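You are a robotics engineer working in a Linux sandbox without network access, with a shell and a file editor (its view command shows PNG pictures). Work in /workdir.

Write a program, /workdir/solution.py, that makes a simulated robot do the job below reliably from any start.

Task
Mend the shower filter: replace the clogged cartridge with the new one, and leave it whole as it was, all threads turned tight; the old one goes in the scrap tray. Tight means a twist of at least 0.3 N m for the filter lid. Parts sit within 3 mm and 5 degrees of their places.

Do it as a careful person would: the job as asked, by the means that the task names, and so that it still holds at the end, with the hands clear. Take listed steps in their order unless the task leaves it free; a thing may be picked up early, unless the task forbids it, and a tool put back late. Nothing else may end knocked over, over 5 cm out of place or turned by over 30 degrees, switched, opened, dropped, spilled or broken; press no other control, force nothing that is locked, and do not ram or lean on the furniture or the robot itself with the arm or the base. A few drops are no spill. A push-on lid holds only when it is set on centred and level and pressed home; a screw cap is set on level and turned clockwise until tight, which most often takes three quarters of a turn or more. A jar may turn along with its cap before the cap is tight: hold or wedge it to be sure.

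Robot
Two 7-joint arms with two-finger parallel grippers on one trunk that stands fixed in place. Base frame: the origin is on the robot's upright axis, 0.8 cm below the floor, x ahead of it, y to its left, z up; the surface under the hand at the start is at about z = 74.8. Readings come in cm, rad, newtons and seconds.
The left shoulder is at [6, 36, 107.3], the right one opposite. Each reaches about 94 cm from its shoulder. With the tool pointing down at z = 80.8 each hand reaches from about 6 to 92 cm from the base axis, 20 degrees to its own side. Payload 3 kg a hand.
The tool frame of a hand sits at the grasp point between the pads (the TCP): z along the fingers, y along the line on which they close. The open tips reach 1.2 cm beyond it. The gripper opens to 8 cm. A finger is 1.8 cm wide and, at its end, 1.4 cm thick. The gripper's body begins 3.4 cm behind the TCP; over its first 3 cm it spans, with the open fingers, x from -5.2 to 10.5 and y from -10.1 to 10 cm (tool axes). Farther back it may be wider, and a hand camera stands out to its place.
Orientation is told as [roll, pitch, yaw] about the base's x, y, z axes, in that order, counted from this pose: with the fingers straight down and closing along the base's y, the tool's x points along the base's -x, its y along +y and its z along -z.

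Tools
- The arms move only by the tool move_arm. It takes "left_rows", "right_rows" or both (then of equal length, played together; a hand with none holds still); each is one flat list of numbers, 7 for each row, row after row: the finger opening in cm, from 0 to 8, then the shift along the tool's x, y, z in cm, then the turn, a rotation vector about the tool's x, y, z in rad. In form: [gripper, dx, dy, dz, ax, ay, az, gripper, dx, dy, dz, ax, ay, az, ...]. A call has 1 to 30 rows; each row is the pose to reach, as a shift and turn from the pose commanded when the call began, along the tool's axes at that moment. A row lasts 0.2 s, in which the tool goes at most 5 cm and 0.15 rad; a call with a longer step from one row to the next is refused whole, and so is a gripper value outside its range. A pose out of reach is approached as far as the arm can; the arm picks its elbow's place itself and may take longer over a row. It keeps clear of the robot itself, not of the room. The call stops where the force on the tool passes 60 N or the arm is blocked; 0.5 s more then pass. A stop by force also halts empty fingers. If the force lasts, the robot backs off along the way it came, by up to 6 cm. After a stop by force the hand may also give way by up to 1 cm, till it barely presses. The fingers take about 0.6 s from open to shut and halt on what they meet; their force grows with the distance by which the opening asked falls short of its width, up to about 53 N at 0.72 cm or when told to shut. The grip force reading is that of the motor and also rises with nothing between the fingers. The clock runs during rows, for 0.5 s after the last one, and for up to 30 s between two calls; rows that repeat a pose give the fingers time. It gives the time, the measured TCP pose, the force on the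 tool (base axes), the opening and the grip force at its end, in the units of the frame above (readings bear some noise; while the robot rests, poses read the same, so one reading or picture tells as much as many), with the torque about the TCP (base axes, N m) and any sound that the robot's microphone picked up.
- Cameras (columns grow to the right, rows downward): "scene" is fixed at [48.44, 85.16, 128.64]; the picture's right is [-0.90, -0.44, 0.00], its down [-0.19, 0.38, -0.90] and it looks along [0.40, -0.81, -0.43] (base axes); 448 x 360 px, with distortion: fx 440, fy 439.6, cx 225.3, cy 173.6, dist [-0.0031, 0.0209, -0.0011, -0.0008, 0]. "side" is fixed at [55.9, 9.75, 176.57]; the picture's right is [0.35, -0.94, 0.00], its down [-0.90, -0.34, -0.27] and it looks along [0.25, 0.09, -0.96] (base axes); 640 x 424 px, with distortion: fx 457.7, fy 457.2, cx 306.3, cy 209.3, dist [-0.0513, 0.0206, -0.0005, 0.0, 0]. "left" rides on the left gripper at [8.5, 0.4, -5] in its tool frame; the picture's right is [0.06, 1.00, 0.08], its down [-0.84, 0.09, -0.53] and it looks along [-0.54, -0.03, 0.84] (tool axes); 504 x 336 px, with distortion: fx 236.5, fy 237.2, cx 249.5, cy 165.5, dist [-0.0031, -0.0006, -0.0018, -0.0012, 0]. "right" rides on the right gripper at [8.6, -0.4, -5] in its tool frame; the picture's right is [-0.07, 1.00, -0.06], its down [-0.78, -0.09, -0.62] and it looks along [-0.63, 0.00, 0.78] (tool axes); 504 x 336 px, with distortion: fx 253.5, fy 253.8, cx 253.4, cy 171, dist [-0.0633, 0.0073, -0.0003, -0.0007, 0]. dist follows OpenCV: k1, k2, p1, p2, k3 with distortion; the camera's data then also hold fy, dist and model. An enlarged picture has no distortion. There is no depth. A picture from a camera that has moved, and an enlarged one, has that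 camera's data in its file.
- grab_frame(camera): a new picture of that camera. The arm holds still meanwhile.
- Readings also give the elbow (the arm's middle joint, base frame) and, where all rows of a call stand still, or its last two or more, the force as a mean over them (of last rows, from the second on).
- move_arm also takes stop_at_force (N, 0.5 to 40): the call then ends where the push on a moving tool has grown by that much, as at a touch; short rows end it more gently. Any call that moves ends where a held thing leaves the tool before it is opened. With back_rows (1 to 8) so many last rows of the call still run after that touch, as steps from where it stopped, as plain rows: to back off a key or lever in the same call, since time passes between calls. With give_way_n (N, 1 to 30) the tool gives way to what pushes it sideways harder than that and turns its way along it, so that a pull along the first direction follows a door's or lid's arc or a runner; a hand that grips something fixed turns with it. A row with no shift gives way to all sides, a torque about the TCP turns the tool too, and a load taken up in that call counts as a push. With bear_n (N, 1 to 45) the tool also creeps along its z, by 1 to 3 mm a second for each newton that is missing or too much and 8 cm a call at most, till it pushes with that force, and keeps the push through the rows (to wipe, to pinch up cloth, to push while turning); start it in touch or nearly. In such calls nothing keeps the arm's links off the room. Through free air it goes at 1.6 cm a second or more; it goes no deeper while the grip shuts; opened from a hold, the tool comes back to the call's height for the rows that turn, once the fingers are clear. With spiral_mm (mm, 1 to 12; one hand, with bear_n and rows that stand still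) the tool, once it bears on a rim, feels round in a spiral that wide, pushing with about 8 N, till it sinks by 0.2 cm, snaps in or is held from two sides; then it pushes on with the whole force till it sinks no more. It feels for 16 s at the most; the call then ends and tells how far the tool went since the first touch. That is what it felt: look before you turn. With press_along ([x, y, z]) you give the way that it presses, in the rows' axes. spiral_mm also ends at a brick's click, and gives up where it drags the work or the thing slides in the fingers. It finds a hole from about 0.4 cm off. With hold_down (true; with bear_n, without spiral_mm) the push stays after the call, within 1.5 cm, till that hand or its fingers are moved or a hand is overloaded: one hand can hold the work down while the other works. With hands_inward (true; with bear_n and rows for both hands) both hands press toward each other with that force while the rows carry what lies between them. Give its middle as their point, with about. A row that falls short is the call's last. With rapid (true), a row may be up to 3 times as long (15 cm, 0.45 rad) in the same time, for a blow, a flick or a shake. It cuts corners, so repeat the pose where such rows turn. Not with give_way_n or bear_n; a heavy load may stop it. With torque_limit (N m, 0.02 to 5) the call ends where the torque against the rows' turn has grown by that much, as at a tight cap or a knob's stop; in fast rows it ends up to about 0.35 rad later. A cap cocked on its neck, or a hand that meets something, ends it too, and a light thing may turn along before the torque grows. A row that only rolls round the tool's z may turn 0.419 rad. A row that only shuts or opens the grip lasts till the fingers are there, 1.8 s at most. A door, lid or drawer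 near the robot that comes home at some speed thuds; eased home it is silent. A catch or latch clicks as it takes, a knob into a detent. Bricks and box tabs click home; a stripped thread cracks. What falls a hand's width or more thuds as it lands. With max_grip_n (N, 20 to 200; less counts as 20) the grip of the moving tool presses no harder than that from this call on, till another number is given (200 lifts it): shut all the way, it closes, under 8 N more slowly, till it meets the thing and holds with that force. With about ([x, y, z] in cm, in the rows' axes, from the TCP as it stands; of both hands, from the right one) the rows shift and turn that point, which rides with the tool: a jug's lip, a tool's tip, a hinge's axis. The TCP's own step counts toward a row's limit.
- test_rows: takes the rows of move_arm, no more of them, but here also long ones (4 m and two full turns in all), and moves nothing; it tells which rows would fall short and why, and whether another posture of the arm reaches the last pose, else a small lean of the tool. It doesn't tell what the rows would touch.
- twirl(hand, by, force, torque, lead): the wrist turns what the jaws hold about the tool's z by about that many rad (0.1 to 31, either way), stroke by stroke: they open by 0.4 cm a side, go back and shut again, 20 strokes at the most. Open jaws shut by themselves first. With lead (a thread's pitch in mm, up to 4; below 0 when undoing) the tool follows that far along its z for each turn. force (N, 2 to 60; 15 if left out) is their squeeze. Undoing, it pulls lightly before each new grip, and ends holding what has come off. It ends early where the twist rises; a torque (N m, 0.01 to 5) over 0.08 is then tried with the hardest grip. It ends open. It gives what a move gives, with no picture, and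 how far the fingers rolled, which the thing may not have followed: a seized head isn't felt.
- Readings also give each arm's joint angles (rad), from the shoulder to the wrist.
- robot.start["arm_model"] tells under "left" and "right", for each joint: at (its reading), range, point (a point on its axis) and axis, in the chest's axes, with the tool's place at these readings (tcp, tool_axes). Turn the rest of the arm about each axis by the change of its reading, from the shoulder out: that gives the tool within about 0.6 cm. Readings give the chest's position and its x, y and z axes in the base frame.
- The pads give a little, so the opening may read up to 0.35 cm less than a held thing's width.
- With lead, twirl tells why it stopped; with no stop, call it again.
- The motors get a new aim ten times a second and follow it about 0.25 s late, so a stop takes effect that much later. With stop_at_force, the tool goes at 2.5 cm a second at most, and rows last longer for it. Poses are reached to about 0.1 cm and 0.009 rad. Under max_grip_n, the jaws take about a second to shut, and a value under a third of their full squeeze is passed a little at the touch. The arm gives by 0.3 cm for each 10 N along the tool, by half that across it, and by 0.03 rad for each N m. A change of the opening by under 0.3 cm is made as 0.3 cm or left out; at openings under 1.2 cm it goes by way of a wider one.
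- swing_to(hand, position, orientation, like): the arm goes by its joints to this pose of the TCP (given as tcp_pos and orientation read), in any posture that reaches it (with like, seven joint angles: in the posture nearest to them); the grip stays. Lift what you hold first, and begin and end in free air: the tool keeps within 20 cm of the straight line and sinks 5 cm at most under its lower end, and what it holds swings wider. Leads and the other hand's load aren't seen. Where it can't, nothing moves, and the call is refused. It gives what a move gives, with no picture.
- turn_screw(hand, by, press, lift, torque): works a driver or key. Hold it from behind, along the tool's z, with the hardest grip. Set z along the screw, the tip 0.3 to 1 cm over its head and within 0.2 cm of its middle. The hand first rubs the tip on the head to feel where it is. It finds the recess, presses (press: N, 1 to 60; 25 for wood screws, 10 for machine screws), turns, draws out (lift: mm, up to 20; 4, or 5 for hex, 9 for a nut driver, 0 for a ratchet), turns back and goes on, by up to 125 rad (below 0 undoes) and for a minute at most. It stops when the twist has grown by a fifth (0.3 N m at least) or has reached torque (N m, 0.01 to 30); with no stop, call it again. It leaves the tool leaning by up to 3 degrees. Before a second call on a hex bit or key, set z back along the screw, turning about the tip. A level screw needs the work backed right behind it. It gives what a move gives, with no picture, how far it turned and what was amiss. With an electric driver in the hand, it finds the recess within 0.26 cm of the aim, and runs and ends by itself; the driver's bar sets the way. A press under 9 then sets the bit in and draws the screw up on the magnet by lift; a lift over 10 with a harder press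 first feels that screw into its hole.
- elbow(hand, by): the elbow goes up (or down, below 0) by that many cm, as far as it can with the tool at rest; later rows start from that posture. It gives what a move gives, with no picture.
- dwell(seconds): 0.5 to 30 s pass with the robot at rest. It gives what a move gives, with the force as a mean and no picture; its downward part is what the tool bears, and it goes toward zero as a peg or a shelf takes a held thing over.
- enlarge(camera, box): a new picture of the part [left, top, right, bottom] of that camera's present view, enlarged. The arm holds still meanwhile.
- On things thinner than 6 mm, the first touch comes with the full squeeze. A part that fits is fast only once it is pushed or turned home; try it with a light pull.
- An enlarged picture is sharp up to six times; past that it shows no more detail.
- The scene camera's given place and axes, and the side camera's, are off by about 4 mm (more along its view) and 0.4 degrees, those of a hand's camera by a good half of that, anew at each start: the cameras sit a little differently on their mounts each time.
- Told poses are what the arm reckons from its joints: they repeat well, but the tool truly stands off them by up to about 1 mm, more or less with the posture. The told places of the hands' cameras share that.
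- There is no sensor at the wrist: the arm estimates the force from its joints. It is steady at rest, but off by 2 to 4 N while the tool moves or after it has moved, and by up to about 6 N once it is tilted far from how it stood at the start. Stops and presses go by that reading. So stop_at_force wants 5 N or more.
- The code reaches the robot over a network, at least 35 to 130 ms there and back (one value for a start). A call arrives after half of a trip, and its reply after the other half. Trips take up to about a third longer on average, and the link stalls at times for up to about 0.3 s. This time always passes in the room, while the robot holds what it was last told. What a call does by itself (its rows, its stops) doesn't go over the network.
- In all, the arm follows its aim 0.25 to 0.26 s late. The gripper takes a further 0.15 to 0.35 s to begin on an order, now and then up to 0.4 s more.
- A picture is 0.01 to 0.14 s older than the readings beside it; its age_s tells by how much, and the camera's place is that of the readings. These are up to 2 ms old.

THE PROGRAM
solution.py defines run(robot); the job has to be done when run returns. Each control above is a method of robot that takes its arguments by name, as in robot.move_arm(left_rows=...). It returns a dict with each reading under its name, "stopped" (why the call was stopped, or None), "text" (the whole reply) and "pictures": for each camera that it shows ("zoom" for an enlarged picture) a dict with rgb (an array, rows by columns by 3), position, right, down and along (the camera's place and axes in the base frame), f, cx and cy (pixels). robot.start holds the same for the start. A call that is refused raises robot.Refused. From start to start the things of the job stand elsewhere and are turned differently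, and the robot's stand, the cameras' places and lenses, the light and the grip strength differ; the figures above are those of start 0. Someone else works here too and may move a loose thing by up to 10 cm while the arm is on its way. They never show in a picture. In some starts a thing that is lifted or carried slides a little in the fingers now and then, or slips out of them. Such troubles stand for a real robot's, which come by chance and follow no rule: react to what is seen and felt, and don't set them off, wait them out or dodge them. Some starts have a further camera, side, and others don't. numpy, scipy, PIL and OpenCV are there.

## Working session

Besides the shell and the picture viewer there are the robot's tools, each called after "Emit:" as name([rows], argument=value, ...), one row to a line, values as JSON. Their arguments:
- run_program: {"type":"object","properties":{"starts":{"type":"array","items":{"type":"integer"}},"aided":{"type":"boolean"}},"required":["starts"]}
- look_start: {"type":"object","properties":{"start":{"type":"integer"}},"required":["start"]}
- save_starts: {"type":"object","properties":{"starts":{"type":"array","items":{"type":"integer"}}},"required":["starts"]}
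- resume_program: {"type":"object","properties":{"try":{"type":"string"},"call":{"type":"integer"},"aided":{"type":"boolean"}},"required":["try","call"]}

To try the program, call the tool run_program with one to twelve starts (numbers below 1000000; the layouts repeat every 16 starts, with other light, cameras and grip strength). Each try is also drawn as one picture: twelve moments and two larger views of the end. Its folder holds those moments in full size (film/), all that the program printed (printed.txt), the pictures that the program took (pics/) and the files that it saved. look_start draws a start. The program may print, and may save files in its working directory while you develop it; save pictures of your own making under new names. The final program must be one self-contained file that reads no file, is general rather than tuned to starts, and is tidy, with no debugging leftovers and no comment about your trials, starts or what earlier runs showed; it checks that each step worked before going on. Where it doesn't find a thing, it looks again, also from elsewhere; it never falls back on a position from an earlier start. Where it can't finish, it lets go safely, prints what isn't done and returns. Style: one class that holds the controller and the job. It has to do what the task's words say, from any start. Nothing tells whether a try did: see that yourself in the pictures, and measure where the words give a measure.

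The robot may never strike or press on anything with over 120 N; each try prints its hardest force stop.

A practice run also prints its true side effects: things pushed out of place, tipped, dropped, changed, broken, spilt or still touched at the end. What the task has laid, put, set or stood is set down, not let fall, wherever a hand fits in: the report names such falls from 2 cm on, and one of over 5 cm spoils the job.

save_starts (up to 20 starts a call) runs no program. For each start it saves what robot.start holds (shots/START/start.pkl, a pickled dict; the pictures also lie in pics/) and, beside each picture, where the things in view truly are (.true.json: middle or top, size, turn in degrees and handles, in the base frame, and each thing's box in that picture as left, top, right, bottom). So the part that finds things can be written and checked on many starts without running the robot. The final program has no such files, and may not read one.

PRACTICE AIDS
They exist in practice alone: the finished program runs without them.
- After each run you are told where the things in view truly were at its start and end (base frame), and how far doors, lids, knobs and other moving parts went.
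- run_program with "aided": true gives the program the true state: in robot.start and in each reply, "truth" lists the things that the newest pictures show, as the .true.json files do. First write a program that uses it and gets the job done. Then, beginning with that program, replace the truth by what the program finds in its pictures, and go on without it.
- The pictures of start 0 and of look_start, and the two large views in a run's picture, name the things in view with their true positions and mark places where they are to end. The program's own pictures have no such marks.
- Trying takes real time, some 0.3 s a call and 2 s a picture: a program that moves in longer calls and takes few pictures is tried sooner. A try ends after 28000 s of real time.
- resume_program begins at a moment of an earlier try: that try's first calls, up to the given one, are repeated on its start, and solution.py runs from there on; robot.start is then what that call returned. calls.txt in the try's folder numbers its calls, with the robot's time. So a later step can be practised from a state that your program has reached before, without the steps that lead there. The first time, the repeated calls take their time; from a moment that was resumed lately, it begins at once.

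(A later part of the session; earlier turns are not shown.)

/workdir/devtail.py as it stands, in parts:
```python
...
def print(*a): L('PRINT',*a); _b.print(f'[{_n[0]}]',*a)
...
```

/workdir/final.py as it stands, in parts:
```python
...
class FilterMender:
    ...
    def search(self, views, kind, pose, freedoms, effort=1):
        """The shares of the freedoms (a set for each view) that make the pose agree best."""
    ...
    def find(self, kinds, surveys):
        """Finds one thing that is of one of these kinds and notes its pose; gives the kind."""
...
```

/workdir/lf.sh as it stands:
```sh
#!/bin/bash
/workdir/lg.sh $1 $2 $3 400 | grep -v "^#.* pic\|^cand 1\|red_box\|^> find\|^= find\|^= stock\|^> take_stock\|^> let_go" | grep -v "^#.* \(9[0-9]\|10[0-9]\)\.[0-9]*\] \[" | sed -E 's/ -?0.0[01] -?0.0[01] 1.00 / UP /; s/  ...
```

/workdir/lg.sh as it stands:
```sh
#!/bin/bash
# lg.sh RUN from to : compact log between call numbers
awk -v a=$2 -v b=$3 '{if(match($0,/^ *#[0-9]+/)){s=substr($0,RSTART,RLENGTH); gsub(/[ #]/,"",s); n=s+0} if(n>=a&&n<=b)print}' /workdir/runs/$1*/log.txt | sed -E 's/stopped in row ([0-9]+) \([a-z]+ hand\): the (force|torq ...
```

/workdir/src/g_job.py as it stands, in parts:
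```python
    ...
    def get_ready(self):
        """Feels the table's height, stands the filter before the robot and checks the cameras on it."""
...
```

```bash
cd /workdir; ./lf.sh 056_start135 162 192 150 | cut -c1-145 | head -44; echo; ./lf.sh 056_start135 214 239 150 | cut -c1-145 | tail -32
```

```text
#162 r n10 [63.55 -0.33 83.8] [-0.002 -0.917 1.118] F [-1.2 0.0 -0.9] tw -0.08 o 8.01 
#163 r n3 [63.53 -0.22 83.85] [0.0 -0.918 1.119] F [-1.4 -0.3 -0.3] tw -0.07 o 5.74 
#164 r n16 [63.65 -0.23 83.91] [0.0 -0.924 2.021] F [0.6 0.8 3.9] tw -0.09 o 5.74 
#165 r n2 [63.66 -0.25 84.07] [-0.004 -0.922 2.025] F [2.4 0.5 -7.9] tw -0.13 o 5.74 
#166 r n2 [63.69 -0.19 83.91] [-0.004 -0.924 2.024] F [0.0 -0.1 1.7] tw -0.08 o 5.74 
#167 r n3 [63.69 -0.28 83.81] [-0.004 -0.924 2.023] F [-1.3 0.9 1.1] tw -0.10 o 8.01 
#168 r n10 [63.52 -0.32 83.85] [-0.004 -0.913 1.126] F [-1.5 -0.2 -0.4] tw -0.08 o 8.01 
#169 r n3 [63.51 -0.28 83.85] [-0.005 -0.915 1.128] F [-1.8 -0.3 -0.3] tw -0.08 o 5.77 
#170 r n16 [63.72 -0.23 83.87] [-0.002 -0.92 2.018] F [-1.2 1.3 3.5] tw -0.12 o 5.77 
#171 r n2 [63.67 -0.24 84.41] [0.002 -0.92 2.014] F [-1.0 1.1 -0.8] tw -0.17 o 5.77 
#172 r n2 [63.71 -0.24 83.88] [-0.002 -0.92 2.016] F [-0.8 -0.1 0.9] tw -0.12 o 5.77 
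#173 r n3 [63.71 -0.24 83.88] [-0.002 -0.92 2.016] F [-0.7 0.3 1.2] tw -0.08 o 7.94 
#174 r n6 [66.27 -5.82 88.5] [-0.002 -0.92 2.016] F [-0.6 0.2 -0.9] tw -0.13 o 7.94 
> leave_housing
#175 l n3 [63.61 0.38 78.53] [-0.028 1.431 1.543] F [-1.8 1.2 3.0] tw -0.14 o 8.01 
= fit filter ([63.60 -0.09 73.53 UP 0.95 1.09],0.35) T [63.6 -0.1] foot 73.5 tilt 0 yaw -89.0 |  foot 81.1 yaw 42.0
#177 l n6 [63.56 7.88 79.53] [-0.028 1.43 1.541] F [-2.2 -1.7 1.7] tw -0.15 o 8.01 
= rest filter ([63.61 -0.14 73.55 UP 0.95 1.03],0.46) T [63.6 -0.1] foot 73.5 tilt 0 yaw -89.0 |  foot 81.1 yaw 42.0
= rest filter ([63.64 -0.01 73.51 UP 0.95 0.98],0.56) T [63.6 -0.1] foot 73.5 tilt 0 yaw -89.0 |  foot 81.1 yaw 42.0
#184 r n1 [63.69 -0.04 88.65] [0.0 -0.297 0.56] F [-0.6 0.2 0.6] tw 0.18 o 7.94 
#185 r n10 [63.62 -0.0 84.05] [0.003 -0.304 0.552] F [1.5 -0.5 0.3] tw 0.16 o 7.94 
= rest filter ([63.62 -0.04 73.55 UP 0.95 0.97],0.42) T [63.6 -0.1] foot 73.5 tilt 0 yaw -89.0 |  foot 81.1 yaw 42.0
#187 r n3 [63.58 0.03 84.07] [0.0 -0.307 0.551] F [1.5 -1.1 -0.3] tw 0.16 o 5.81 
#188 r n4 [63.61 0.06 85.57] [-0.002 -0.305 0.553] F [1.0 0.9 -5.2] tw 0.09 o 5.81 
= fit flank ([63.57 0.04 73.46 UP 0.95 0.00],0.34) T [63.6 0.0] foot 75.0 tilt 0 yaw -89.0
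= fit flank ([63.60 0.05 75.00 UP 0.95 0.00],0.49) T [63.6 0.0] foot 75.0 tilt 0 yaw -89.0
PRINT Setback: the lid is still on its thread.
#190 r n3 [63.61 0.06 85.65] [-0.002 -0.307 0.553] F [1.3 1.4 -2.7] tw 0.06 o 5.81 
#191 r n3 [63.61 0.06 85.65] [-0.002 -0.307 0.553] F [1.2 1.3 -2.6] tw 0.06 o 5.81 
#192 r n20 [63.72 0.07 84.09] [-0.002 -0.309 0.551] F [-0.3 -0.3 1.0] tw 0.10 o 5.81 STOP5 force

#214 l n17 [63.59 7.98 78.53] [-0.054 1.431 1.513] F [-2.7 0.0 3.0] tw -0.12 o 8.01 
= rest filter ([63.54 -0.12 73.54 UP 0.95 1.07],0.44) T [63.5 -0.1] foot 73.5 tilt 0 yaw -87.0 |  foot 81.1 yaw 42.0
#216 l n1 [63.57 5.4 78.5] [0.047 1.428 1.618] F [-3.1 1.2 3.8] tw -0.11 o 8.01 
#217 l n11 [63.49 0.36 78.51] [-0.005 1.435 1.567] F [-1.4 2.5 0.6] tw -0.07 o 8.01 
#218 l n3 [63.5 0.39 78.52] [-0.005 1.435 1.566] F [-1.5 2.5 0.6] tw -0.07 o 5.42 
#220 r n4 [61.07 -5.1 87.92] [0.0 -0.923 1.122] F [-0.5 -0.1 0.1] tw -0.03 o 8.01 
#221 r n14 [63.33 -0.27 83.97] [0.0 -0.923 1.122] F [-0.1 -0.9 0.1] tw -0.04 o 8.01 
#222 r n3 [63.41 -0.33 83.99] [0.002 -0.921 1.121] F [-0.1 -0.1 0.3] tw -0.06 o 5.71 
#223 r n16 [63.74 -0.51 84.05] [-0.01 -0.915 1.989] F [1.7 -0.9 4.4] tw -1.46 o 5.71 
#224 r n2 [63.57 -0.27 84.6] [-0.002 -0.922 2.019] F [-0.6 -0.9 -2.1] tw -0.14 o 5.71 
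#225 r n2 [63.68 -0.24 84.27] [-0.005 -0.92 2.023] F [-2.3 -1.0 5.3] tw -0.08 o 5.71 
#226 r n3 [63.66 -0.25 84.28] [-0.005 -0.918 2.023] F [-0.7 0.4 0.3] tw -0.14 o 7.98 
#227 r n6 [66.28 -5.88 88.31] [-0.005 -0.918 2.023] F [0.6 2.0 0.1] tw -0.07 o 7.98 
> leave_housing
#228 l n3 [63.54 0.35 78.51] [-0.019 1.435 1.555] F [-2.4 -1.6 3.3] tw -0.07 o 8.01 
= fit filter ([63.77 -0.59 73.51 UP 0.95 1.24],0.24) T [63.5 -0.3] foot 73.5 tilt 0 yaw -45.0 |  foot 81.0 yaw 94.0
#230 l n6 [63.48 7.81 79.55] [0.019 1.428 1.587] F [-3.0 0.6 3.1] tw -0.07 o 8.01 
= rest filter ([63.75 -0.79 73.53 UP 0.95 1.12],0.32) T [63.5 -0.3] foot 73.5 tilt 0 yaw -45.0 |  foot 81.0 yaw 94.0
= rest filter ([63.54 -0.19 73.46 0.02 -0.04 1.00 0.95 1.10],0.52) T [63.5 -0.3] foot 73.5 tilt 0 yaw -45.0 |  foot 81.0 yaw 94.0
#237 r n1 [63.79 -0.66 88.53] [0.0 -0.297 0.551] F [0.5 0.2 -0.1] tw 0.21 o 7.98 
#238 r n9 [63.84 -0.58 84.1] [-0.005 -0.297 0.546] F [0.1 -0.1 0.1] tw 0.15 o 7.98 
= rest filter ([63.80 -0.50 73.51 UP 0.95 1.02],0.18) T [63.5 -0.3] foot 73.5 tilt 0 yaw -45.0 |  foot 81.0 yaw 94.0
PRINT Setback: the filter is not where it was.
```

```bash
cd /workdir && ./lf.sh 056_start120 158 170 150 | cut -c1-105 | head -12; echo; ./lf.sh 056_start120 208 232 150 | cut -c1-135 | head -24;  echo; ./lf.sh 056_start120 463 469 150 | cut -c1-105; grep '= stock' runs/056_start120/log.txt | sed -E "s/.*'filter lid': ([^)]*\)).*'filter housing': ([^)]*\)).*/\1 \2/" | head -8
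```

```text
#158 r n10 [66.46 0.12 82.97] [0.009 -0.924 1.112] F [2.7 0.7 2.6] tw -0.13 o 8.0 
#159 r n3 [66.45 0.16 83.0] [0.007 -0.923 1.115] F [2.5 0.3 2.6] tw -0.14 o 5.45 
#160 r n16 [66.54 0.1 83.11] [0.011 -0.927 2.009] F [1.7 2.4 7.6] tw -0.02 o 5.44 
#161 r n2 [66.48 0.14 83.21] [0.009 -0.922 2.011] F [2.6 2.5 -5.0] tw 0.00 o 5.44 
#162 r n2 [66.54 0.22 83.11] [0.009 -0.922 2.011] F [0.0 -0.6 6.5] tw -0.11 o 5.44 
#163 r n3 [66.56 0.17 82.93] [-0.002 -0.92 2.019] F [1.0 0.3 0.5] tw -0.20 o 8.0 
#164 r n9 [66.39 0.24 82.88] [-0.005 -0.92 1.127] F [1.3 1.4 3.1] tw -0.14 o 8.0 
#165 r n3 [66.47 0.21 82.96] [-0.002 -0.92 1.122] F [1.2 -0.6 2.3] tw -0.08 o 5.45 
#166 r n16 [66.5 0.18 83.07] [0.009 -0.923 2.018] F [1.3 0.8 4.4] tw -0.05 o 5.45 
#167 r n2 [66.55 0.17 83.54] [0.011 -0.92 2.014] F [0.7 0.5 -0.3] tw -0.09 o 5.45 
#168 r n2 [66.53 0.16 83.07] [0.012 -0.921 2.012] F [0.0 -0.3 0.3] tw -0.04 o 5.45 
#169 r n3 [66.49 0.14 83.07] [0.012 -0.92 2.012] F [1.8 1.0 1.4] tw -0.14 o 8.0 

#210 l n13 [66.68 8.18 78.4] [-0.028 1.438 1.537] F [-2.5 2.0 3.9] tw -0.29 o 7.99 
= rest filter ([66.55 0.44 73.39 UP 0.90 0.85],0.44) T [66.5 0.2] foot 73.4 tilt 0 yaw -90.0 |  foot 80.4 yaw 174.0
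#212 l n1 [66.58 5.97 78.28] [0.019 1.424 1.597] F [-2.3 2.1 2.0] tw -0.20 o 7.99 
#213 l n11 [66.46 0.86 78.46] [-0.012 1.433 1.559] F [-1.7 1.4 1.2] tw -0.29 o 7.99 
#214 l n3 [66.47 0.87 78.47] [-0.014 1.433 1.556] F [-1.9 1.3 1.4] tw -0.32 o 5.09 
#216 r n5 [64.07 -4.56 87.05] [-0.004 -0.916 1.124] F [1.3 -1.0 2.4] tw -0.12 o 8.0 
#217 r n14 [66.37 0.27 83.06] [-0.002 -0.925 1.122] F [1.0 -1.3 1.9] tw -0.15 o 8.0 
#218 r n3 [66.38 0.23 83.08] [-0.004 -0.925 1.122] F [4.9 -2.2 2.6] tw -0.11 o 5.44 
#219 r n16 [66.91 -0.4 83.17] [0.007 -0.913 1.962] F [3.1 -11.1 4.1] tw -1.81 o 5.41 
#220 r n2 [66.68 -0.4 83.41] [0.014 -0.909 2.012] F [3.5 -12.5 -2.5] tw -0.01 o 5.41 
#221 r n2 [66.68 -0.46 83.19] [0.016 -0.913 2.014] F [1.2 -14.0 5.1] tw 0.01 o 5.41 
#222 r n3 [66.56 -0.9 83.22] [0.023 -0.904 2.016] F [1.8 1.7 -0.3] tw -0.08 o 8.0 
#223 r n10 [66.35 0.87 83.22] [0.014 -0.937 1.089] F [-3.3 -12.3 9.0] tw -0.08 o 8.0 
#224 r n3 [66.83 0.59 83.31] [-0.007 -0.937 1.108] F [10.1 -9.8 9.5] tw 0.01 o 5.41 
#225 r n16 [66.25 0.65 83.43] [0.049 -0.929 1.981] F [-3.8 -12.5 18.1] tw -0.25 o 5.41 
#226 r n2 [66.24 0.64 83.43] [0.044 -0.929 1.986] F [-0.9 -10.1 5.9] tw -0.19 o 5.41 
#227 r n2 [66.28 0.64 83.42] [0.045 -0.928 1.986] F [-2.8 -12.0 16.3] tw -0.20 o 5.41 
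#228 r n3 [66.3 0.18 83.48] [0.07 -0.932 1.958] F [1.8 -0.2 1.9] tw -0.18 o 8.0 
#229 r n10 [66.27 0.66 83.15] [-0.061 -0.937 1.178] F [-0.2 -11.9 23.2] tw -0.14 o 8.0 
#230 r n3 [66.74 0.42 83.2] [-0.073 -0.941 1.187] F [7.8 -11.8 22.4] tw 0.01 o 5.43 
#231 r n16 [66.25 0.59 83.31] [0.012 -0.934 2.014] F [-4.8 -13.0 26.0] tw -0.24 o 5.43 
#232 r n2 [66.23 0.6 83.32] [0.007 -0.932 2.019] F [1.2 -9.0 12.0] tw -0.14 o 5.42 

#463 r n10 [66.69 0.36 83.08] [-0.011 -0.932 1.142] F [5.8 -3.8 30.7] tw 0.00 o 7.98 
#464 r n3 [66.88 0.22 83.13] [-0.012 -0.936 1.143] F [9.5 -3.8 30.3] tw -0.06 o 5.25 
#465 r n16 [66.26 0.56 83.16] [0.003 -0.929 2.014] F [-11.7 -8.3 31.3] tw -0.29 o 5.25 
#466 r n2 [66.24 0.57 83.17] [-0.002 -0.928 2.019] F [-5.5 -5.8 16.8] tw -0.23 o 5.24 
#467 r n2 [66.25 0.58 83.16] [-0.002 -0.928 2.019] F [-9.5 -7.2 29.6] tw -0.22 o 5.24 
#468 r n3 [66.07 0.36 83.23] [0.0 -0.922 2.013] F [3.9 1.7 2.4] tw 0.04 o 8.0 
#469 r n9 [66.68 0.31 83.01] [0.0 -0.916 1.133] F [5.6 -3.6 30.2] tw -0.05 o 8.0 
PRINT Setback: the lid does not come off.
([80.6, -5.6, 83.4], 0) ([80.6, -5.6, 78.2], 0)
([66.5, 0.2, 83.0], 0) ([66.5, 0.2, 77.1], 0)
([66.5, -1.2, 82.5], 0) ([66.5, -1.2, 77.1], 0)
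([66.5, -1.2, 83.0], 0) ([66.5, -1.2, 77.1], 0)
([66.7, -2.4, 83.0], 0) ([66.7, -2.4, 77.1], 0)
([67.9, 2.5, 76.0], 180) ([66.5, -5.6, 77.1], 0)
([70.5, 7.3, 75.9], 147) ([66.3, -5.6, 77.1], 0)
([62.2, 13.5, 76.1], 90) ([66.3, -5.6, 77.1], 0)
```

```bash
cd /workdir && ./lf.sh 056_start136 384 441 150 | cut -c1-125 | tail -42; ./lf.sh 056_start136 458 469 150 | cut -c1-125 | tail -12
```

```text
> insert_new
> put_on new
> take new [66.40 0.35]
#409 l n13 [81.4 13.14 87.88] [-0.002 -0.15 -0.292] F [0.1 -0.3 -4.1] tw -0.04 o 8.0 
= rest new ([81.43 13.19 74.55 UP 0.90 0.00],0.49) T [81.4 13.1] foot 74.5 tilt 0 yaw 65.0
#411 l n1 [81.41 13.22 86.27] [-0.002 -0.15 -0.293] F [-0.7 -1.3 -1.8] tw 0.00 o 8.0 
#412 l n10 [81.43 13.24 81.7] [0.0 -0.15 -0.293] F [2.1 -2.6 -3.7] tw -0.05 o 8.0 
= rest new ([81.41 13.17 74.57 UP 0.90 0.00],0.48) T [81.4 13.1] foot 74.5 tilt 0 yaw 65.0
#414 l n3 [81.38 13.19 81.7] [0.005 -0.15 -0.299] F [2.1 -2.2 -3.2] tw 0.01 o 4.0 
> lift
#415 l n3 [81.45 13.16 83.32] [0.005 -0.152 -0.299] F [1.5 -1.4 -4.0] tw 0.03 o 3.98 
= fit new ([81.47 13.16 76.25 UP 0.90 0.00],0.43) T [81.4 13.1] foot 76.2 tilt 0 yaw 65.0
= fit new ([81.45 13.16 76.24 UP 0.90 0.00],0.44) T [81.4 13.1] foot 76.2 tilt 0 yaw 65.0
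#417 l n24 [66.39 0.46 89.69] [-0.002 -0.149 -0.297] F [0.6 -2.2 -2.8] tw -0.04 o 3.98 
= fit new ([66.42 0.45 82.61 UP 0.90 0.00],0.43) T [66.4 0.4] foot 82.5 tilt 0 yaw 65.0
= fit new ([66.40 0.45 82.60 UP 0.90 0.00],0.44) T [66.4 0.4] foot 82.5 tilt 0 yaw 65.0
= fit flank ([66.49 0.27 73.38 UP 0.90 0.00],0.42) T [66.4 0.2] foot 73.4 tilt 0 yaw -44.0
#419 l n1 [66.47 0.24 89.68] [-0.002 -0.149 -0.297] F [0.4 -2.5 -2.7] tw -0.03 o 3.98 
#420 l n23 [66.48 0.22 87.44] [-0.002 -0.149 -0.297] F [1.4 -0.8 -0.6] tw -0.03 o 3.98 STOP8 force
#421 l n24 [66.5 0.21 87.44] [-0.002 -0.149 -0.297] F [1.6 -1.0 -0.9] tw -0.04 o 3.98 STOP4 force
#422 l n24 [66.55 0.18 87.35] [-0.004 -0.155 -0.295] F [1.4 -2.1 -1.7] tw -0.01 o 3.98 STOP7 force
#423 l n24 [66.56 0.21 87.26] [0.002 -0.155 -0.297] F [0.9 -1.2 -1.9] tw 0.01 o 3.98 STOP9 force
#424 l n3 [66.52 0.25 88.12] [0.003 -0.147 -0.297] F [0.7 -1.1 -3.7] tw 0.08 o 3.98 
#425 l n1 [66.29 0.41 88.16] [0.003 -0.147 -0.297] F [0.7 -0.6 -3.3] tw 0.03 o 3.98 
#426 l n19 [66.37 0.35 87.25] [0.002 -0.157 -0.297] F [0.7 -1.3 -2.5] tw -0.02 o 3.98 STOP5 force
#427 l n24 [66.32 0.37 87.26] [0.002 -0.155 -0.297] F [0.8 -0.9 -2.7] tw -0.01 o 3.98 STOP4 force
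#428 l n24 [66.69 0.26 85.64] [-0.008 -0.169 -0.297] F [2.0 -0.6 -2.2] tw 0.03 o 3.97 STOP15 force
#429 l n24 [67.06 0.08 85.53] [-0.007 -0.183 -0.293] F [1.1 -1.5 -1.3] tw -0.04 o 3.97 STOP15 force
#430 l n24 [67.04 0.07 85.46] [-0.004 -0.176 -0.295] F [0.7 -2.8 -1.0] tw -0.01 o 3.97 STOP14 force
#431 l n1 [67.04 0.07 85.59] [0.0 -0.166 -0.293] F [1.0 -3.2 -4.3] tw 0.03 o 3.97 
> release loaded [67.25 -0.01 73.38 UP 0.90 4.70]
#432 l n3 [67.04 0.07 85.59] [0.0 -0.166 -0.293] F [1.4 -3.2 -3.0] tw 0.06 o 7.95 
= fit loaded ([67.31 0.17 73.32 UP 0.90 5.00],0.17) T [65.9 0.4] foot 73.4 tilt 0 yaw -45.0 |  foot 78.4 yaw 62.0
= rest loaded ([65.70 0.42 73.20 0.23 -0.05 0.97 0.90 4.86],0.30) T [65.9 0.4] foot 73.4 tilt 0 yaw -45.0 |  foot 78.4 yaw 62
> press_home
> take loaded [60.12 6.00]
#437 l n15 [67.28 0.05 85.69] [0.002 -0.201 2.934] F [0.2 -0.8 -1.0] tw -0.02 o 7.95 
= rest loaded ([65.95 0.42 73.48 UP 0.90 4.54],0.40) T [65.9 0.4] foot 73.4 tilt 0 yaw -45.0 |  foot 78.4 yaw 62.0
#439 l n1 [65.98 0.43 84.67] [0.002 -0.199 2.925] F [1.5 -1.1 -1.7] tw 0.00 o 7.95 
#440 l n10 [65.92 0.4 84.0] [0.002 -0.2 2.925] F [0.8 -0.4 -1.9] tw -0.04 o 7.95 STOP4 force
#441 l n20 [65.96 0.41 83.99] [0.0 -0.194 2.925] F [0.6 -1.4 -2.0] tw -0.03 o 7.95 STOP4 force
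PRINT Setback: the fingers met something over the housing.
= rest loaded ([65.22 0.60 73.74 0.12 -0.03 0.99 0.90 4.60],0.48) T [65.9 0.4] foot 73.4 tilt 0 yaw -45.0 |  foot 78.4 yaw 62
#463 l n24 [66.37 0.24 88.65] [-0.007 0.0 -0.538] F [0.1 -2.3 0.3] tw -0.04 o 0.0 STOP12 force
#464 l n24 [66.36 0.25 88.66] [-0.007 0.0 -0.538] F [0.0 -1.2 -0.6] tw -0.06 o 0.0 STOP3 force
#465 l n24 [66.59 -0.01 88.56] [-0.011 -0.014 -0.539] F [-0.1 -1.0 1.2] tw -0.04 o 0.0 STOP14 force
#466 l n24 [66.84 -0.12 88.52] [-0.008 -0.018 -0.54] F [1.4 0.0 -0.5] tw -0.06 o 0.0 STOP14 force
#467 l n24 [66.94 -0.13 88.51] [-0.008 -0.018 -0.54] F [1.0 0.0 1.3] tw -0.03 o 0.0 STOP14 force
PRINT Setback: the new cartridge is not in its seat.
```

```bash
cd /workdir && cat > sz.py <<'E'
import re,glob,sys,collections
o=[]
for f in sorted(sum([glob.glob(f'runs/{p}*/log.txt') for p in sys.argv[1:]],[])):
    s=open(f).read()
    for r in re.finditer(r'= fit new \(\[(\S+) (\S+) (\S+) .*truth@\d+ \[(\S+), (\S+)\] foot (\S+) tilt (\d+) yaw (\S+)\n *= fit flank \(\[\S+ \S+ \S+ \S+ \S+ \S+ (\S+) .*truth@\d+ \[(\S+), (\S+)\] foot (\S+) tilt \d+ yaw (\S+)',s):
        pre=re.findall(r'#\d+ t\S+ \w n\d+ \[(\S+), (\S+), (\S+)\]',s[r.start()-1500:r.start()])[-1]
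        m=re.search(r'#(\d+) t\S+ (\w) n\d+ \[(\S+), (\S+), (\S+)\] \[\S+, (\S+), .*stopped',s[r.end():])
        sz=float(r[9]); foot=(float(m[5])-float(pre[2])+float(r[6])-float(r[12]))/sz
        off=[float(m[3+i])-float(pre[i])+float(r[4+i])-float(r[10+i]) for i in (0,1)]
        o.append((sz,f[5:18].replace('_start',':').strip('/log'),round(foot,1),round((float(r[8])-float(r[13]))%360),int(r[7]),round((off[0]**2+off[1]**2)**.5,2)))
print(len(o))
for x in sorted(o):
    if x[2]>2.2: print('JAM',x)
print(' '.join(f'{x[0]}:{x[2]}:{x[3]}:{x[5]}' for x in sorted(o) if x[2]<=2.2))
E
python3 sz.py 02 03 04[0-3] 056 | cut -c1-2500
```

```text
57
JAM (0.87, '042:115', 6.2, 188, 0, 0.1)
JAM (0.88, '039:3', 7.6, 38, 1, 0.16)
JAM (0.88, '043:131', 6.2, 17, 0, 0.11)
JAM (0.88, '056:115', 7.6, 5, 1, 0.01)
JAM (0.88, '056:131', 6.4, 45, 0, 0.07)
JAM (0.89, '039:19', 7.0, 46, 1, 0.14)
JAM (0.89, '040:19', 7.4, 44, 1, 0.06)
JAM (0.89, '041:104', 7.7, 123, 0, 0.05)
JAM (0.9, '043:120', 7.6, 112, 0, 0.09)
JAM (0.9, '056:120', 7.6, 40, 0, 0.04)
JAM (0.9, '056:136', 7.6, 109, 0, 0.1)
JAM (0.93, '025:15', 7.6, 20, 0, 0.06)
JAM (0.93, '041:111', 7.5, 320, 0, 0.14)
JAM (0.93, '056:127', 6.7, 45, 0, 0.1)
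JAM (0.94, '042:114', 7.7, 111, 0, 0.08)
JAM (0.94, '043:126', 7.8, 357, 0, 0.16)
JAM (0.94, '043:130', 7.7, 323, 1, 0.1)
JAM (0.94, '056:126', 7.7, 162, 0, 0.09)
JAM (0.95, '041:110', 7.4, 128, 0, 0.14)
JAM (0.95, '042:119', 7.5, 37, 0, 0.15)
JAM (0.95, '056:135', 7.7, 54, 0, 0.09)
JAM (0.96, '041:103', 7.0, 44, 0, 0.09)
JAM (0.97, '042:121', 7.5, 263, 1, 0.14)
JAM (0.97, '043:129', 7.6, 208, 0, 0.09)
JAM (0.97, '056:129', 7.7, 228, 0, 0.04)
JAM (0.98, '025:9', 7.5, 256, 0, 0.05)
JAM (0.98, '041:105', 7.6, 245, 0, 0.11)
JAM (0.99, '042:112', 7.6, 322, 1, 0.09)
JAM (1.0, '041:100', 7.7, 310, 0, 0.16)
JAM (1.0, '041:108', 7.6, 164, 0, 0.11)
JAM (1.0, '042:122', 7.7, 73, 0, 0.18)
JAM (1.0, '056:132', 7.6, 333, 1, 0.08)
JAM (1.01, '039:26', 7.3, 87, 1, 0.13)
JAM (1.01, '042:106', 7.6, 329, 9, 0.51)
JAM (1.01, '042:116', 6.8, 315, 0, 0.06)
JAM (1.01, '042:116', 8.0, 317, 1, 1.11)
JAM (1.01, '042:118', 7.6, 207, 0, 0.15)
JAM (1.01, '043:123', 2.7, 202, 0, 0.1)
JAM (1.01, '043:128', 7.6, 334, 0, 0.12)
JAM (1.02, '041:107', 7.6, 64, 0, 0.14)
JAM (1.02, '043:133', 7.0, 291, 0, 0.07)
JAM (1.03, '039:21', 7.5, 344, 0, 0.09)
JAM (1.03, '040:21', 7.6, 344, 1, 0.07)
0.9:1.4:106:0.28 0.95:1.5:96:0.11 0.96:1.5:192:0.21 0.97:1.4:47:0.07 0.98:1.5:258:0.01 1.0:1.4:193:0.13 1.01:1.4:235:0.09 1.01:1.5:344:0.07 1.01:1.4:55:0.18 1.02:1.5:304:0.17 1.02:1.5:102:0.08 1.03:1.5:33:0.19 1.03:1.3:195:0.04 1.04:1.4:1:0.07
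```

```bash
cd /workdir && cat > sz2.py <<'E'
import re,glob,sys,collections
o=[]
for f in sorted(sum([glob.glob(f'runs/{p}*/log.txt') for p in sys.argv[1:]],[])):
    s=open(f).read(); sz=re.search(r'= get_ready.*size ([\d.]+)',s)
    if not sz or '> pull_old' not in s: continue
    seg=s[s.index('> pull_old'):]; seg=seg[:seg.find('= fit old')]
    ms=[m for m in re.findall(r'#\d+ t\S+ r n(\d+) \[\S+, \S+, (\S+)\].* F \[(\S+), (\S+), (\S+)\].* o ([\d.]+)',seg) if float(m[5])<5]
    a=' '.join(('w' if int(m[0])>5 else '')+str(-round(float(m[4])-float(ms[0][4]))) for m in ms[1:])
    b=''
    r=re.search(r'= fit new .*\n *= fit flank .* foot (\S+)',s)
    if r:
        seg=s[r.end():]; seg=seg[:seg.find('>')]
        b=' '.join('%.1f'%((float(m[0])-float(r[1]))/float(sz[1])-8)+('S' if m[1] else '') for m in re.findall(r'#\d+ t\S+ \w n\d+ \[\S+, \S+, (\S+)\].* o [\d.]+ (stopped)?',seg)[1:14])
    o.append((sz[1],f[5:18].replace('_start',':').strip('/log'),a,'||',b))
for x in sorted(o): print(*x)
E
python3 sz2.py 056 | cut -c1-220;  python3 sz2.py 039 04[0-3] | cut -c1-120 | head -18
```

```text
0.878 056:115 9 10 9 9 8 8 8 8 2 2 2 2 || 7.6S 6.0S 5.8S 5.5S 5.2S 4.9S 4.7S 1.7S 1.7S 1.9
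0.878 056:131 7 9 9 8 8 8 9 8 3 2 2 2 || 6.4S 5.8S 4.1S 1.6S 1.6S 1.6S 1.6S 1.6
0.900 056:120 11 13 w2 11 11 13 w0 12 w0 11 10 2 3 1 2 || 7.7S 7.7S 7.6S 7.6S 8.5 8.6 7.6S 7.6S 2.3 1.6S 1.6 1.6
0.900 056:136 8 15 w0 -3 9 17 w3 13 15 w0 11 15 w0 11 -1 || 7.6S 7.6S 7.5S 7.4S 8.4 8.4 7.4S 7.4S 5.6S 5.5S 5.4S 5.5
0.928 056:127 4 4 5 5 5 5 4 4 4 1 0 0 || 6.7S 2.1 1.4S 1.4S 1.4S 1.4S 1.6
0.941 056:126 10 17 w0 8 16 w-2 8 16 w-1 7 16 w1 10 18 w-1 -1 -1 0 || 7.7S 7.7S 7.7S 7.6S 8.5 8.5 7.6S 7.6S 2.5 1.8S 1.5 1.5
0.950 056:135 13 w0 12 16 w1 12 w2 12 w0 12 w3 12 w1 12 w2 12 w2 13 w2 3 3 4 || 7.4S 7.4S 1.5 1.5S 1.5S 1.6
0.974 056:129 11 18 w2 13 19 w3 14 w4 13 w2 13 19 w3 14 w4 15 w3 3 6 4 || 7.6S 7.6S 1.4 1.4S 1.4S 1.4
0.976 056:137 10 17 w0 12 18 w-1 9 16 w1 9 17 w-2 10 18 w0 0 1 2 || 1.5S 1.5S 1.5S 1.5S 1.5
1.004 056:132 11 19 w-1 11 20 w-1 11 20 w1 7 16 w0 10 20 w2 12 20 w2 3 || 7.6S 7.6S 7.5S 7.4S 8.2 8.2 7.4S 7.4S 1.4 1.4 1.4
1.008 056:134 10 17 w0 15 w-1 10 19 w0 14 w2 13 w2 12 w2 14 w-1 13 w-4 2 1 2 || 1.3S 1.3S 1.3S 1.3S 1.4
1.014 056:117 8 8 8 9 8 7 7 8 7 3 3 3 4 || 1.5S 1.5S 1.5S 1.4S 1.5
0.873 042:115 w1 || 6.3S 5.8S 5.7S 1.8S 1.8S 1.9
0.876 043:131 w2 || 6.3S 1.6S 1.6S 1.6S 1.6S 1.7
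0.881 039:3 w0 || 7.6S 6.9S 6.9S 1.5S 1.5S 1.6
0.889 041:104 w2 || 7.6S 7.6S 1.8S 1.8S 1.9
0.890 039:19 w0 || 7.0S 6.9S 1.5S 1.5S 1.7
0.891 040:19 w1 || 7.4S 6.9S 6.9S 1.5S 1.5S 1.6
0.899 043:120 w1 || 7.7S 7.7S 7.6S 7.6S 8.5 8.6 7.6S 7.6S 7.6S 7.6S 8.5 8.5 7.6S
0.926 043:127  || 
0.931 041:111 w1 || 7.4S 6.6S 6.5S 1.4S 1.4S 1.5
0.936 042:114 w2 || 7.7S 7.7S 1.6 1.6S 1.6S 1.6
0.938 043:130 w2 || 7.7S 7.7S 7.0S 7.0S 7.1
0.944 043:126 w1 || 7.6S 7.6S 7.6S 7.5S 8.5 8.5 7.5S 7.5S 7.5S 7.5S 8.5 8.4 7.5S
0.948 041:110 w1 || 7.2S 7.2S 1.4S 1.4S 1.5
0.954 040:23 w0 || 1.4S 1.4S 1.4S 1.4S 1.5
0.955 042:119 w2 || 7.2S 7.2S 1.4S 1.4S 1.5
0.956 041:103 w1 || 7.1S 5.7S 1.5S 1.5S 1.5S 1.5S 1.6
0.963 042:113 w1 || 1.5S 1.4S 1.5S 1.4S 1.6
0.972 042:121 w2 || 7.5S 7.5S 1.7 1.7S 1.6S 1.8
```

```bash
cd /workdir && cat > sz3.py <<'E'
import re,glob,sys
for f in sorted(sum([glob.glob(f'runs/{p}*/log.txt') for p in sys.argv[1:]],[])):
    s=open(f).read(); out=[]
    for name in ('unscrew_lid','tighten_lid'):
      for r in list(re.finditer('> '+name,s))[:2]:
        seg=s[r.end():]; seg=seg[:re.search('> leave_housing|PRINT',seg).start()]
        ms=re.findall(r'#\d+ t\S+ r n(\d+) .* F \[(\S+), (\S+), (\S+)\] tw (\S+) o ([\d.]+)',seg); ms=[[float(x) for x in m] for m in ms]
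        k=[i for i,m in enumerate(ms) if m[5]<7]
        if not k: continue
        ms=ms[k[0]-1:]; b=ms[0][4]
        N=lambda m:(m[1]**2+m[2]**2+m[3]**2)**.5
        st=[m for m in ms if m[0]>12 and m[5]<7]
        out.append(f"{name[0]} n{len(st)} tw "+' '.join('%.2f'%(m[4]-b) for m in (st[:2] if name[0]=='u' else [max(ms,key=lambda m:m[4])]))+' Fopen %.0f Flat %.0f'%(max(N(m) for m in ms if m[5]>7),max((m[1]**2+m[2]**2)**.5 for m in ms)))
    print(f[5:18].replace('_start',':').strip('/log'),' | '.join(out))
E
python3 sz3.py 056 | cut -c1-200
```

```text
056:115 u n20 tw -0.12 -0.07 Fopen 3 Flat 5 | u n1 tw -0.71 Fopen 2 Flat 5 | t n19 tw 1.06 Fopen 4 Flat 7
056:117 u n20 tw 0.05 -0.06 Fopen 5 Flat 8 | t n24 tw 1.37 Fopen 5 Flat 5
056:120 u n19 tw -0.05 -0.01 Fopen 4 Flat 4 | u n42 tw -1.66 -0.10 Fopen 34 Flat 18 | t n18 tw 1.44 Fopen 5 Flat 8
056:126 u n24 tw 0.18 0.03 Fopen 4 Flat 4 | t n24 tw 1.41 Fopen 5 Flat 5
056:127 u n14 tw 0.05 0.03 Fopen 3 Flat 6 | t n29 tw 1.09 Fopen 9 Flat 22
056:129 u n15 tw -0.10 -0.05 Fopen 4 Flat 5 | t n19 tw 1.21 Fopen 5 Flat 8
056:131 u n20 tw -0.27 -0.26 Fopen 5 Flat 6 | t n19 tw 1.24 Fopen 5 Flat 6
056:132 u n20 tw -0.02 -0.09 Fopen 3 Flat 7 | t n21 tw 1.14 Fopen 4 Flat 5
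056:134 u n22 tw -0.08 -0.12 Fopen 6 Flat 9 | u n2 tw -1.76 -0.02 Fopen 5 Flat 6 | t n20 tw 1.63 Fopen 6 Flat 8
056:135 u n21 tw -0.26 -0.20 Fopen 2 Flat 4 | u n1 tw -1.42 Fopen 2 Flat 3 | t n22 tw 1.16 Fopen 2 Flat 6
056:136 u n19 tw -0.14 -0.22 Fopen 6 Flat 7 | u n2 tw -1.23 -0.21 Fopen 5 Flat 6
056:137 u n21 tw 0.03 0.12 Fopen 2 Flat 7 | u n1 tw -1.66 Fopen 2 Flat 6 | t n20 tw 1.31 Fopen 2 Flat 5
```

```bash
cd /workdir && grep -ho "heard: .*" runs/0[2-5]*/log.txt | cut -c1-20 | sort | uniq -c; n=$(grep -n '> tighten_lid' runs/056_start127/log.txt | cut -d: -f1); sed -n "$((n-14)),$((n+32))p" runs/056_start127/log.txt | sed -E 's/stopped in row ([0-9]+) \([a-z]+ hand\): the (force|torque).*/STOP\1 \2/; s/, / /g; s/^ +//; s/ 0.00 0.00 1.00 / UP /' | grep -v ' pic ' | cut -c1-135
```

```text
      5 heard: thud
      2 heard: thud, thud, t
= fit lid ([63.52 -0.05 86.91 0.01 0.01 1.00 0.93 0.00],0.40) truth@259 [63.6 0.0] foot 86.8 tilt 0 yaw 173.0
= fit flank ([63.62 -0.22 74.56 UP 0.93 0.89],0.59) truth@259 [63.6 -0.2] foot 74.6 tilt 0 yaw -106.0
#260 t526.5 r n1 [63.86 -0.23 89.63] [0.003 -0.3 0.277] F [0.7 -0.5 -1.7] tw -0.05 o 5.58 
#261 t530.0 r n17 [63.88 -0.12 84.99] [0.002 -0.302 0.279] F [1.1 -0.6 -1.5] tw 0.01 o 5.58 STOP15 force
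#262 t531.3 r n9 [63.85 -0.1 84.96] [-0.004 -0.293 0.281] F [-0.4 -1.1 0.5] tw 0.04 o 5.58 STOP4 force
#263 t536.7 r n24 [63.9 -0.02 84.98] [0.003 -0.29 -0.92] F [1.3 0.0 3.0] tw -0.04 o 5.58 
#264 t537.4 r n1 [63.87 -0.06 84.97] [0.007 -0.289 -0.922] F [2.0 0.2 4.0] tw -0.05 o 5.58 
> release filter [63.61 -0.19 74.56 UP 0.93 1.35]
#265 t539.4 r n3 [63.88 -0.07 84.97] [0.005 -0.29 -0.921] F [1.0 -1.1 -0.3] tw -0.06 o 7.98 
= fit filter ([64.22 -0.76 74.71 UP 0.93 1.56],0.29) truth@266 [64.2 -0.8] foot 74.6 tilt 0 yaw -174.0 | part@266 foot 81.3 yaw 95.0
= fit_resting filter ([64.25 -0.79 74.63 UP 0.93 1.64],0.29) truth@267 [64.2 -0.8] foot 74.6 tilt 0 yaw -174.0 | part@267 foot 81.3 yaw
#268 t541.2 r n4 [63.85 -0.12 90.67] [-0.01 -0.295 -0.917] F [1.3 -0.2 -1.8] tw 0.04 o 7.98 
> tighten_lid
> hold_housing
#269 t545.4 r n18 [61.94 -31.02 105.59] [-0.002 -0.003 0.0] F [1.4 0.1 -0.5] tw -0.03 o 7.98 
#270 t550.7 l n24 [63.61 15.41 99.72] [0.0 0.939 1.031] F [-1.8 -0.1 -0.4] tw -0.16 o 8.0 
#271 t554.7 l n17 [64.18 7.15 79.54] [-0.042 1.433 1.527] F [-0.3 0.1 -0.2] tw -0.13 o 8.0 
= fit_resting filter ([64.28 -0.34 74.54 -0.04 -0.23 0.97 0.93 1.92],0.36) truth@272 [64.2 -0.8] foot 74.6 tilt 0 yaw -174.0 | part@272
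#273 t555.7 l n1 [64.27 5.17 79.44] [0.029 1.428 1.606] F [-1.2 1.2 -1.1] tw -0.14 o 8.0 
#274 t558.5 l n11 [64.28 0.11 79.6] [0.033 1.428 1.597] F [-1.1 -0.4 -0.5] tw -0.15 o 8.0 
#275 t560.5 l n3 [64.3 0.13 79.62] [0.026 1.427 1.592] F [-0.9 -0.6 -0.5] tw -0.14 o 5.34 
#276 t565.9 r n24 [65.23 -13.22 98.71] [-0.003 -0.708 1.555] F [0.7 2.1 -1.0] tw -0.10 o 7.98 
#277 t568.3 r n9 [66.27 -7.83 89.22] [0.002 -0.923 2.016] F [1.3 1.3 -0.4] tw 0.04 o 7.98 
#278 t571.7 r n14 [64.03 -3.13 85.16] [0.003 -0.922 2.014] F [0.8 2.2 0.4] tw -0.00 o 7.98 
#279 t573.3 r n3 [64.11 -3.1 85.33] [-0.009 -0.918 2.026] F [4.2 4.3 2.0] tw 0.00 o 5.88 
#280 t578.8 r n19 [63.36 -2.85 84.98] [0.026 -0.918 1.201] F [1.8 0.4 -0.6] tw 0.10 o 5.52 STOP18 torque
#281 t579.7 r n2 [63.32 -2.83 84.98] [0.03 -0.92 1.176] F [1.6 1.5 -0.1] tw 0.14 o 5.52 
#282 t580.7 r n2 [63.31 -2.85 84.98] [0.028 -0.922 1.149] F [0.3 1.5 -0.1] tw 0.14 o 5.52 
#283 t581.7 r n2 [63.32 -2.74 84.97] [0.032 -0.923 1.115] F [-0.7 2.3 -0.1] tw 0.13 o 5.52 
#284 t583.2 r n3 [63.4 -2.84 84.97] [0.021 -0.921 1.117] F [1.5 0.9 -0.6] tw -0.03 o 8.0 
#285 t585.8 r n10 [63.95 -2.84 84.3] [0.003 -0.92 2.018] F [1.3 1.6 0.0] tw 0.04 o 8.0 
#286 t587.3 r n3 [64.2 -2.84 84.51] [-0.014 -0.922 2.032] F [7.3 4.2 0.5] tw -0.02 o 5.54 
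#287 t593.9 r n19 [63.56 -2.62 84.18] [0.025 -0.92 1.108] F [-2.5 2.5 5.1] tw 0.09 o 5.28 
#288 t595.9 r n3 [63.56 -2.61 84.17] [0.028 -0.92 1.106] F [1.6 1.1 -0.7] tw 0.08 o 8.0 
#289 t598.4 r n10 [64.08 -3.17 84.02] [0.0 -0.904 2.011] F [3.3 1.2 0.3] tw 0.08 o 8.0 
#290 t600.6 r n3 [64.53 -3.21 84.21] [-0.005 -0.902 2.005] F [15.6 3.2 0.7] tw -0.17 o 5.28 
#291 t605.0 r n19 [63.35 -2.66 84.05] [0.031 -0.923 1.112] F [5.7 0.3 5.4] tw 0.06 o 5.3 
#292 t607.4 r n3 [63.45 -2.66 84.07] [0.044 -0.922 1.1] F [1.5 0.7 0.0] tw 0.04 o 8.0 
#293 t610.0 r n10 [63.95 -3.0 83.97] [-0.026 -0.899 2.038] F [3.2 1.5 -0.4] tw 0.04 o 8.0 
#294 t611.7 r n3 [64.26 -2.88 84.18] [-0.03 -0.902 2.037] F [14.6 4.4 0.4] tw 0.14 o 5.5 
#295 t616.1 r n19 [63.43 -2.53 84.08] [0.035 -0.923 1.107] F [4.5 3.6 5.4] tw 0.04 o 5.5 
#296 t618.9 r n3 [63.67 -2.34 84.09] [0.061 -0.92 1.091] F [0.6 1.2 -1.3] tw -0.10 o 8.0 
#297 t621.5 r n10 [63.88 -3.4 83.94] [-0.031 -0.889 2.031] F [7.0 1.9 -2.5] tw -0.07 o 8.0 
#298 t623.6 r n3 [64.29 -3.48 84.1] [-0.028 -0.884 2.019] F [18.2 5.0 -0.1] tw -0.01 o 5.38 
```

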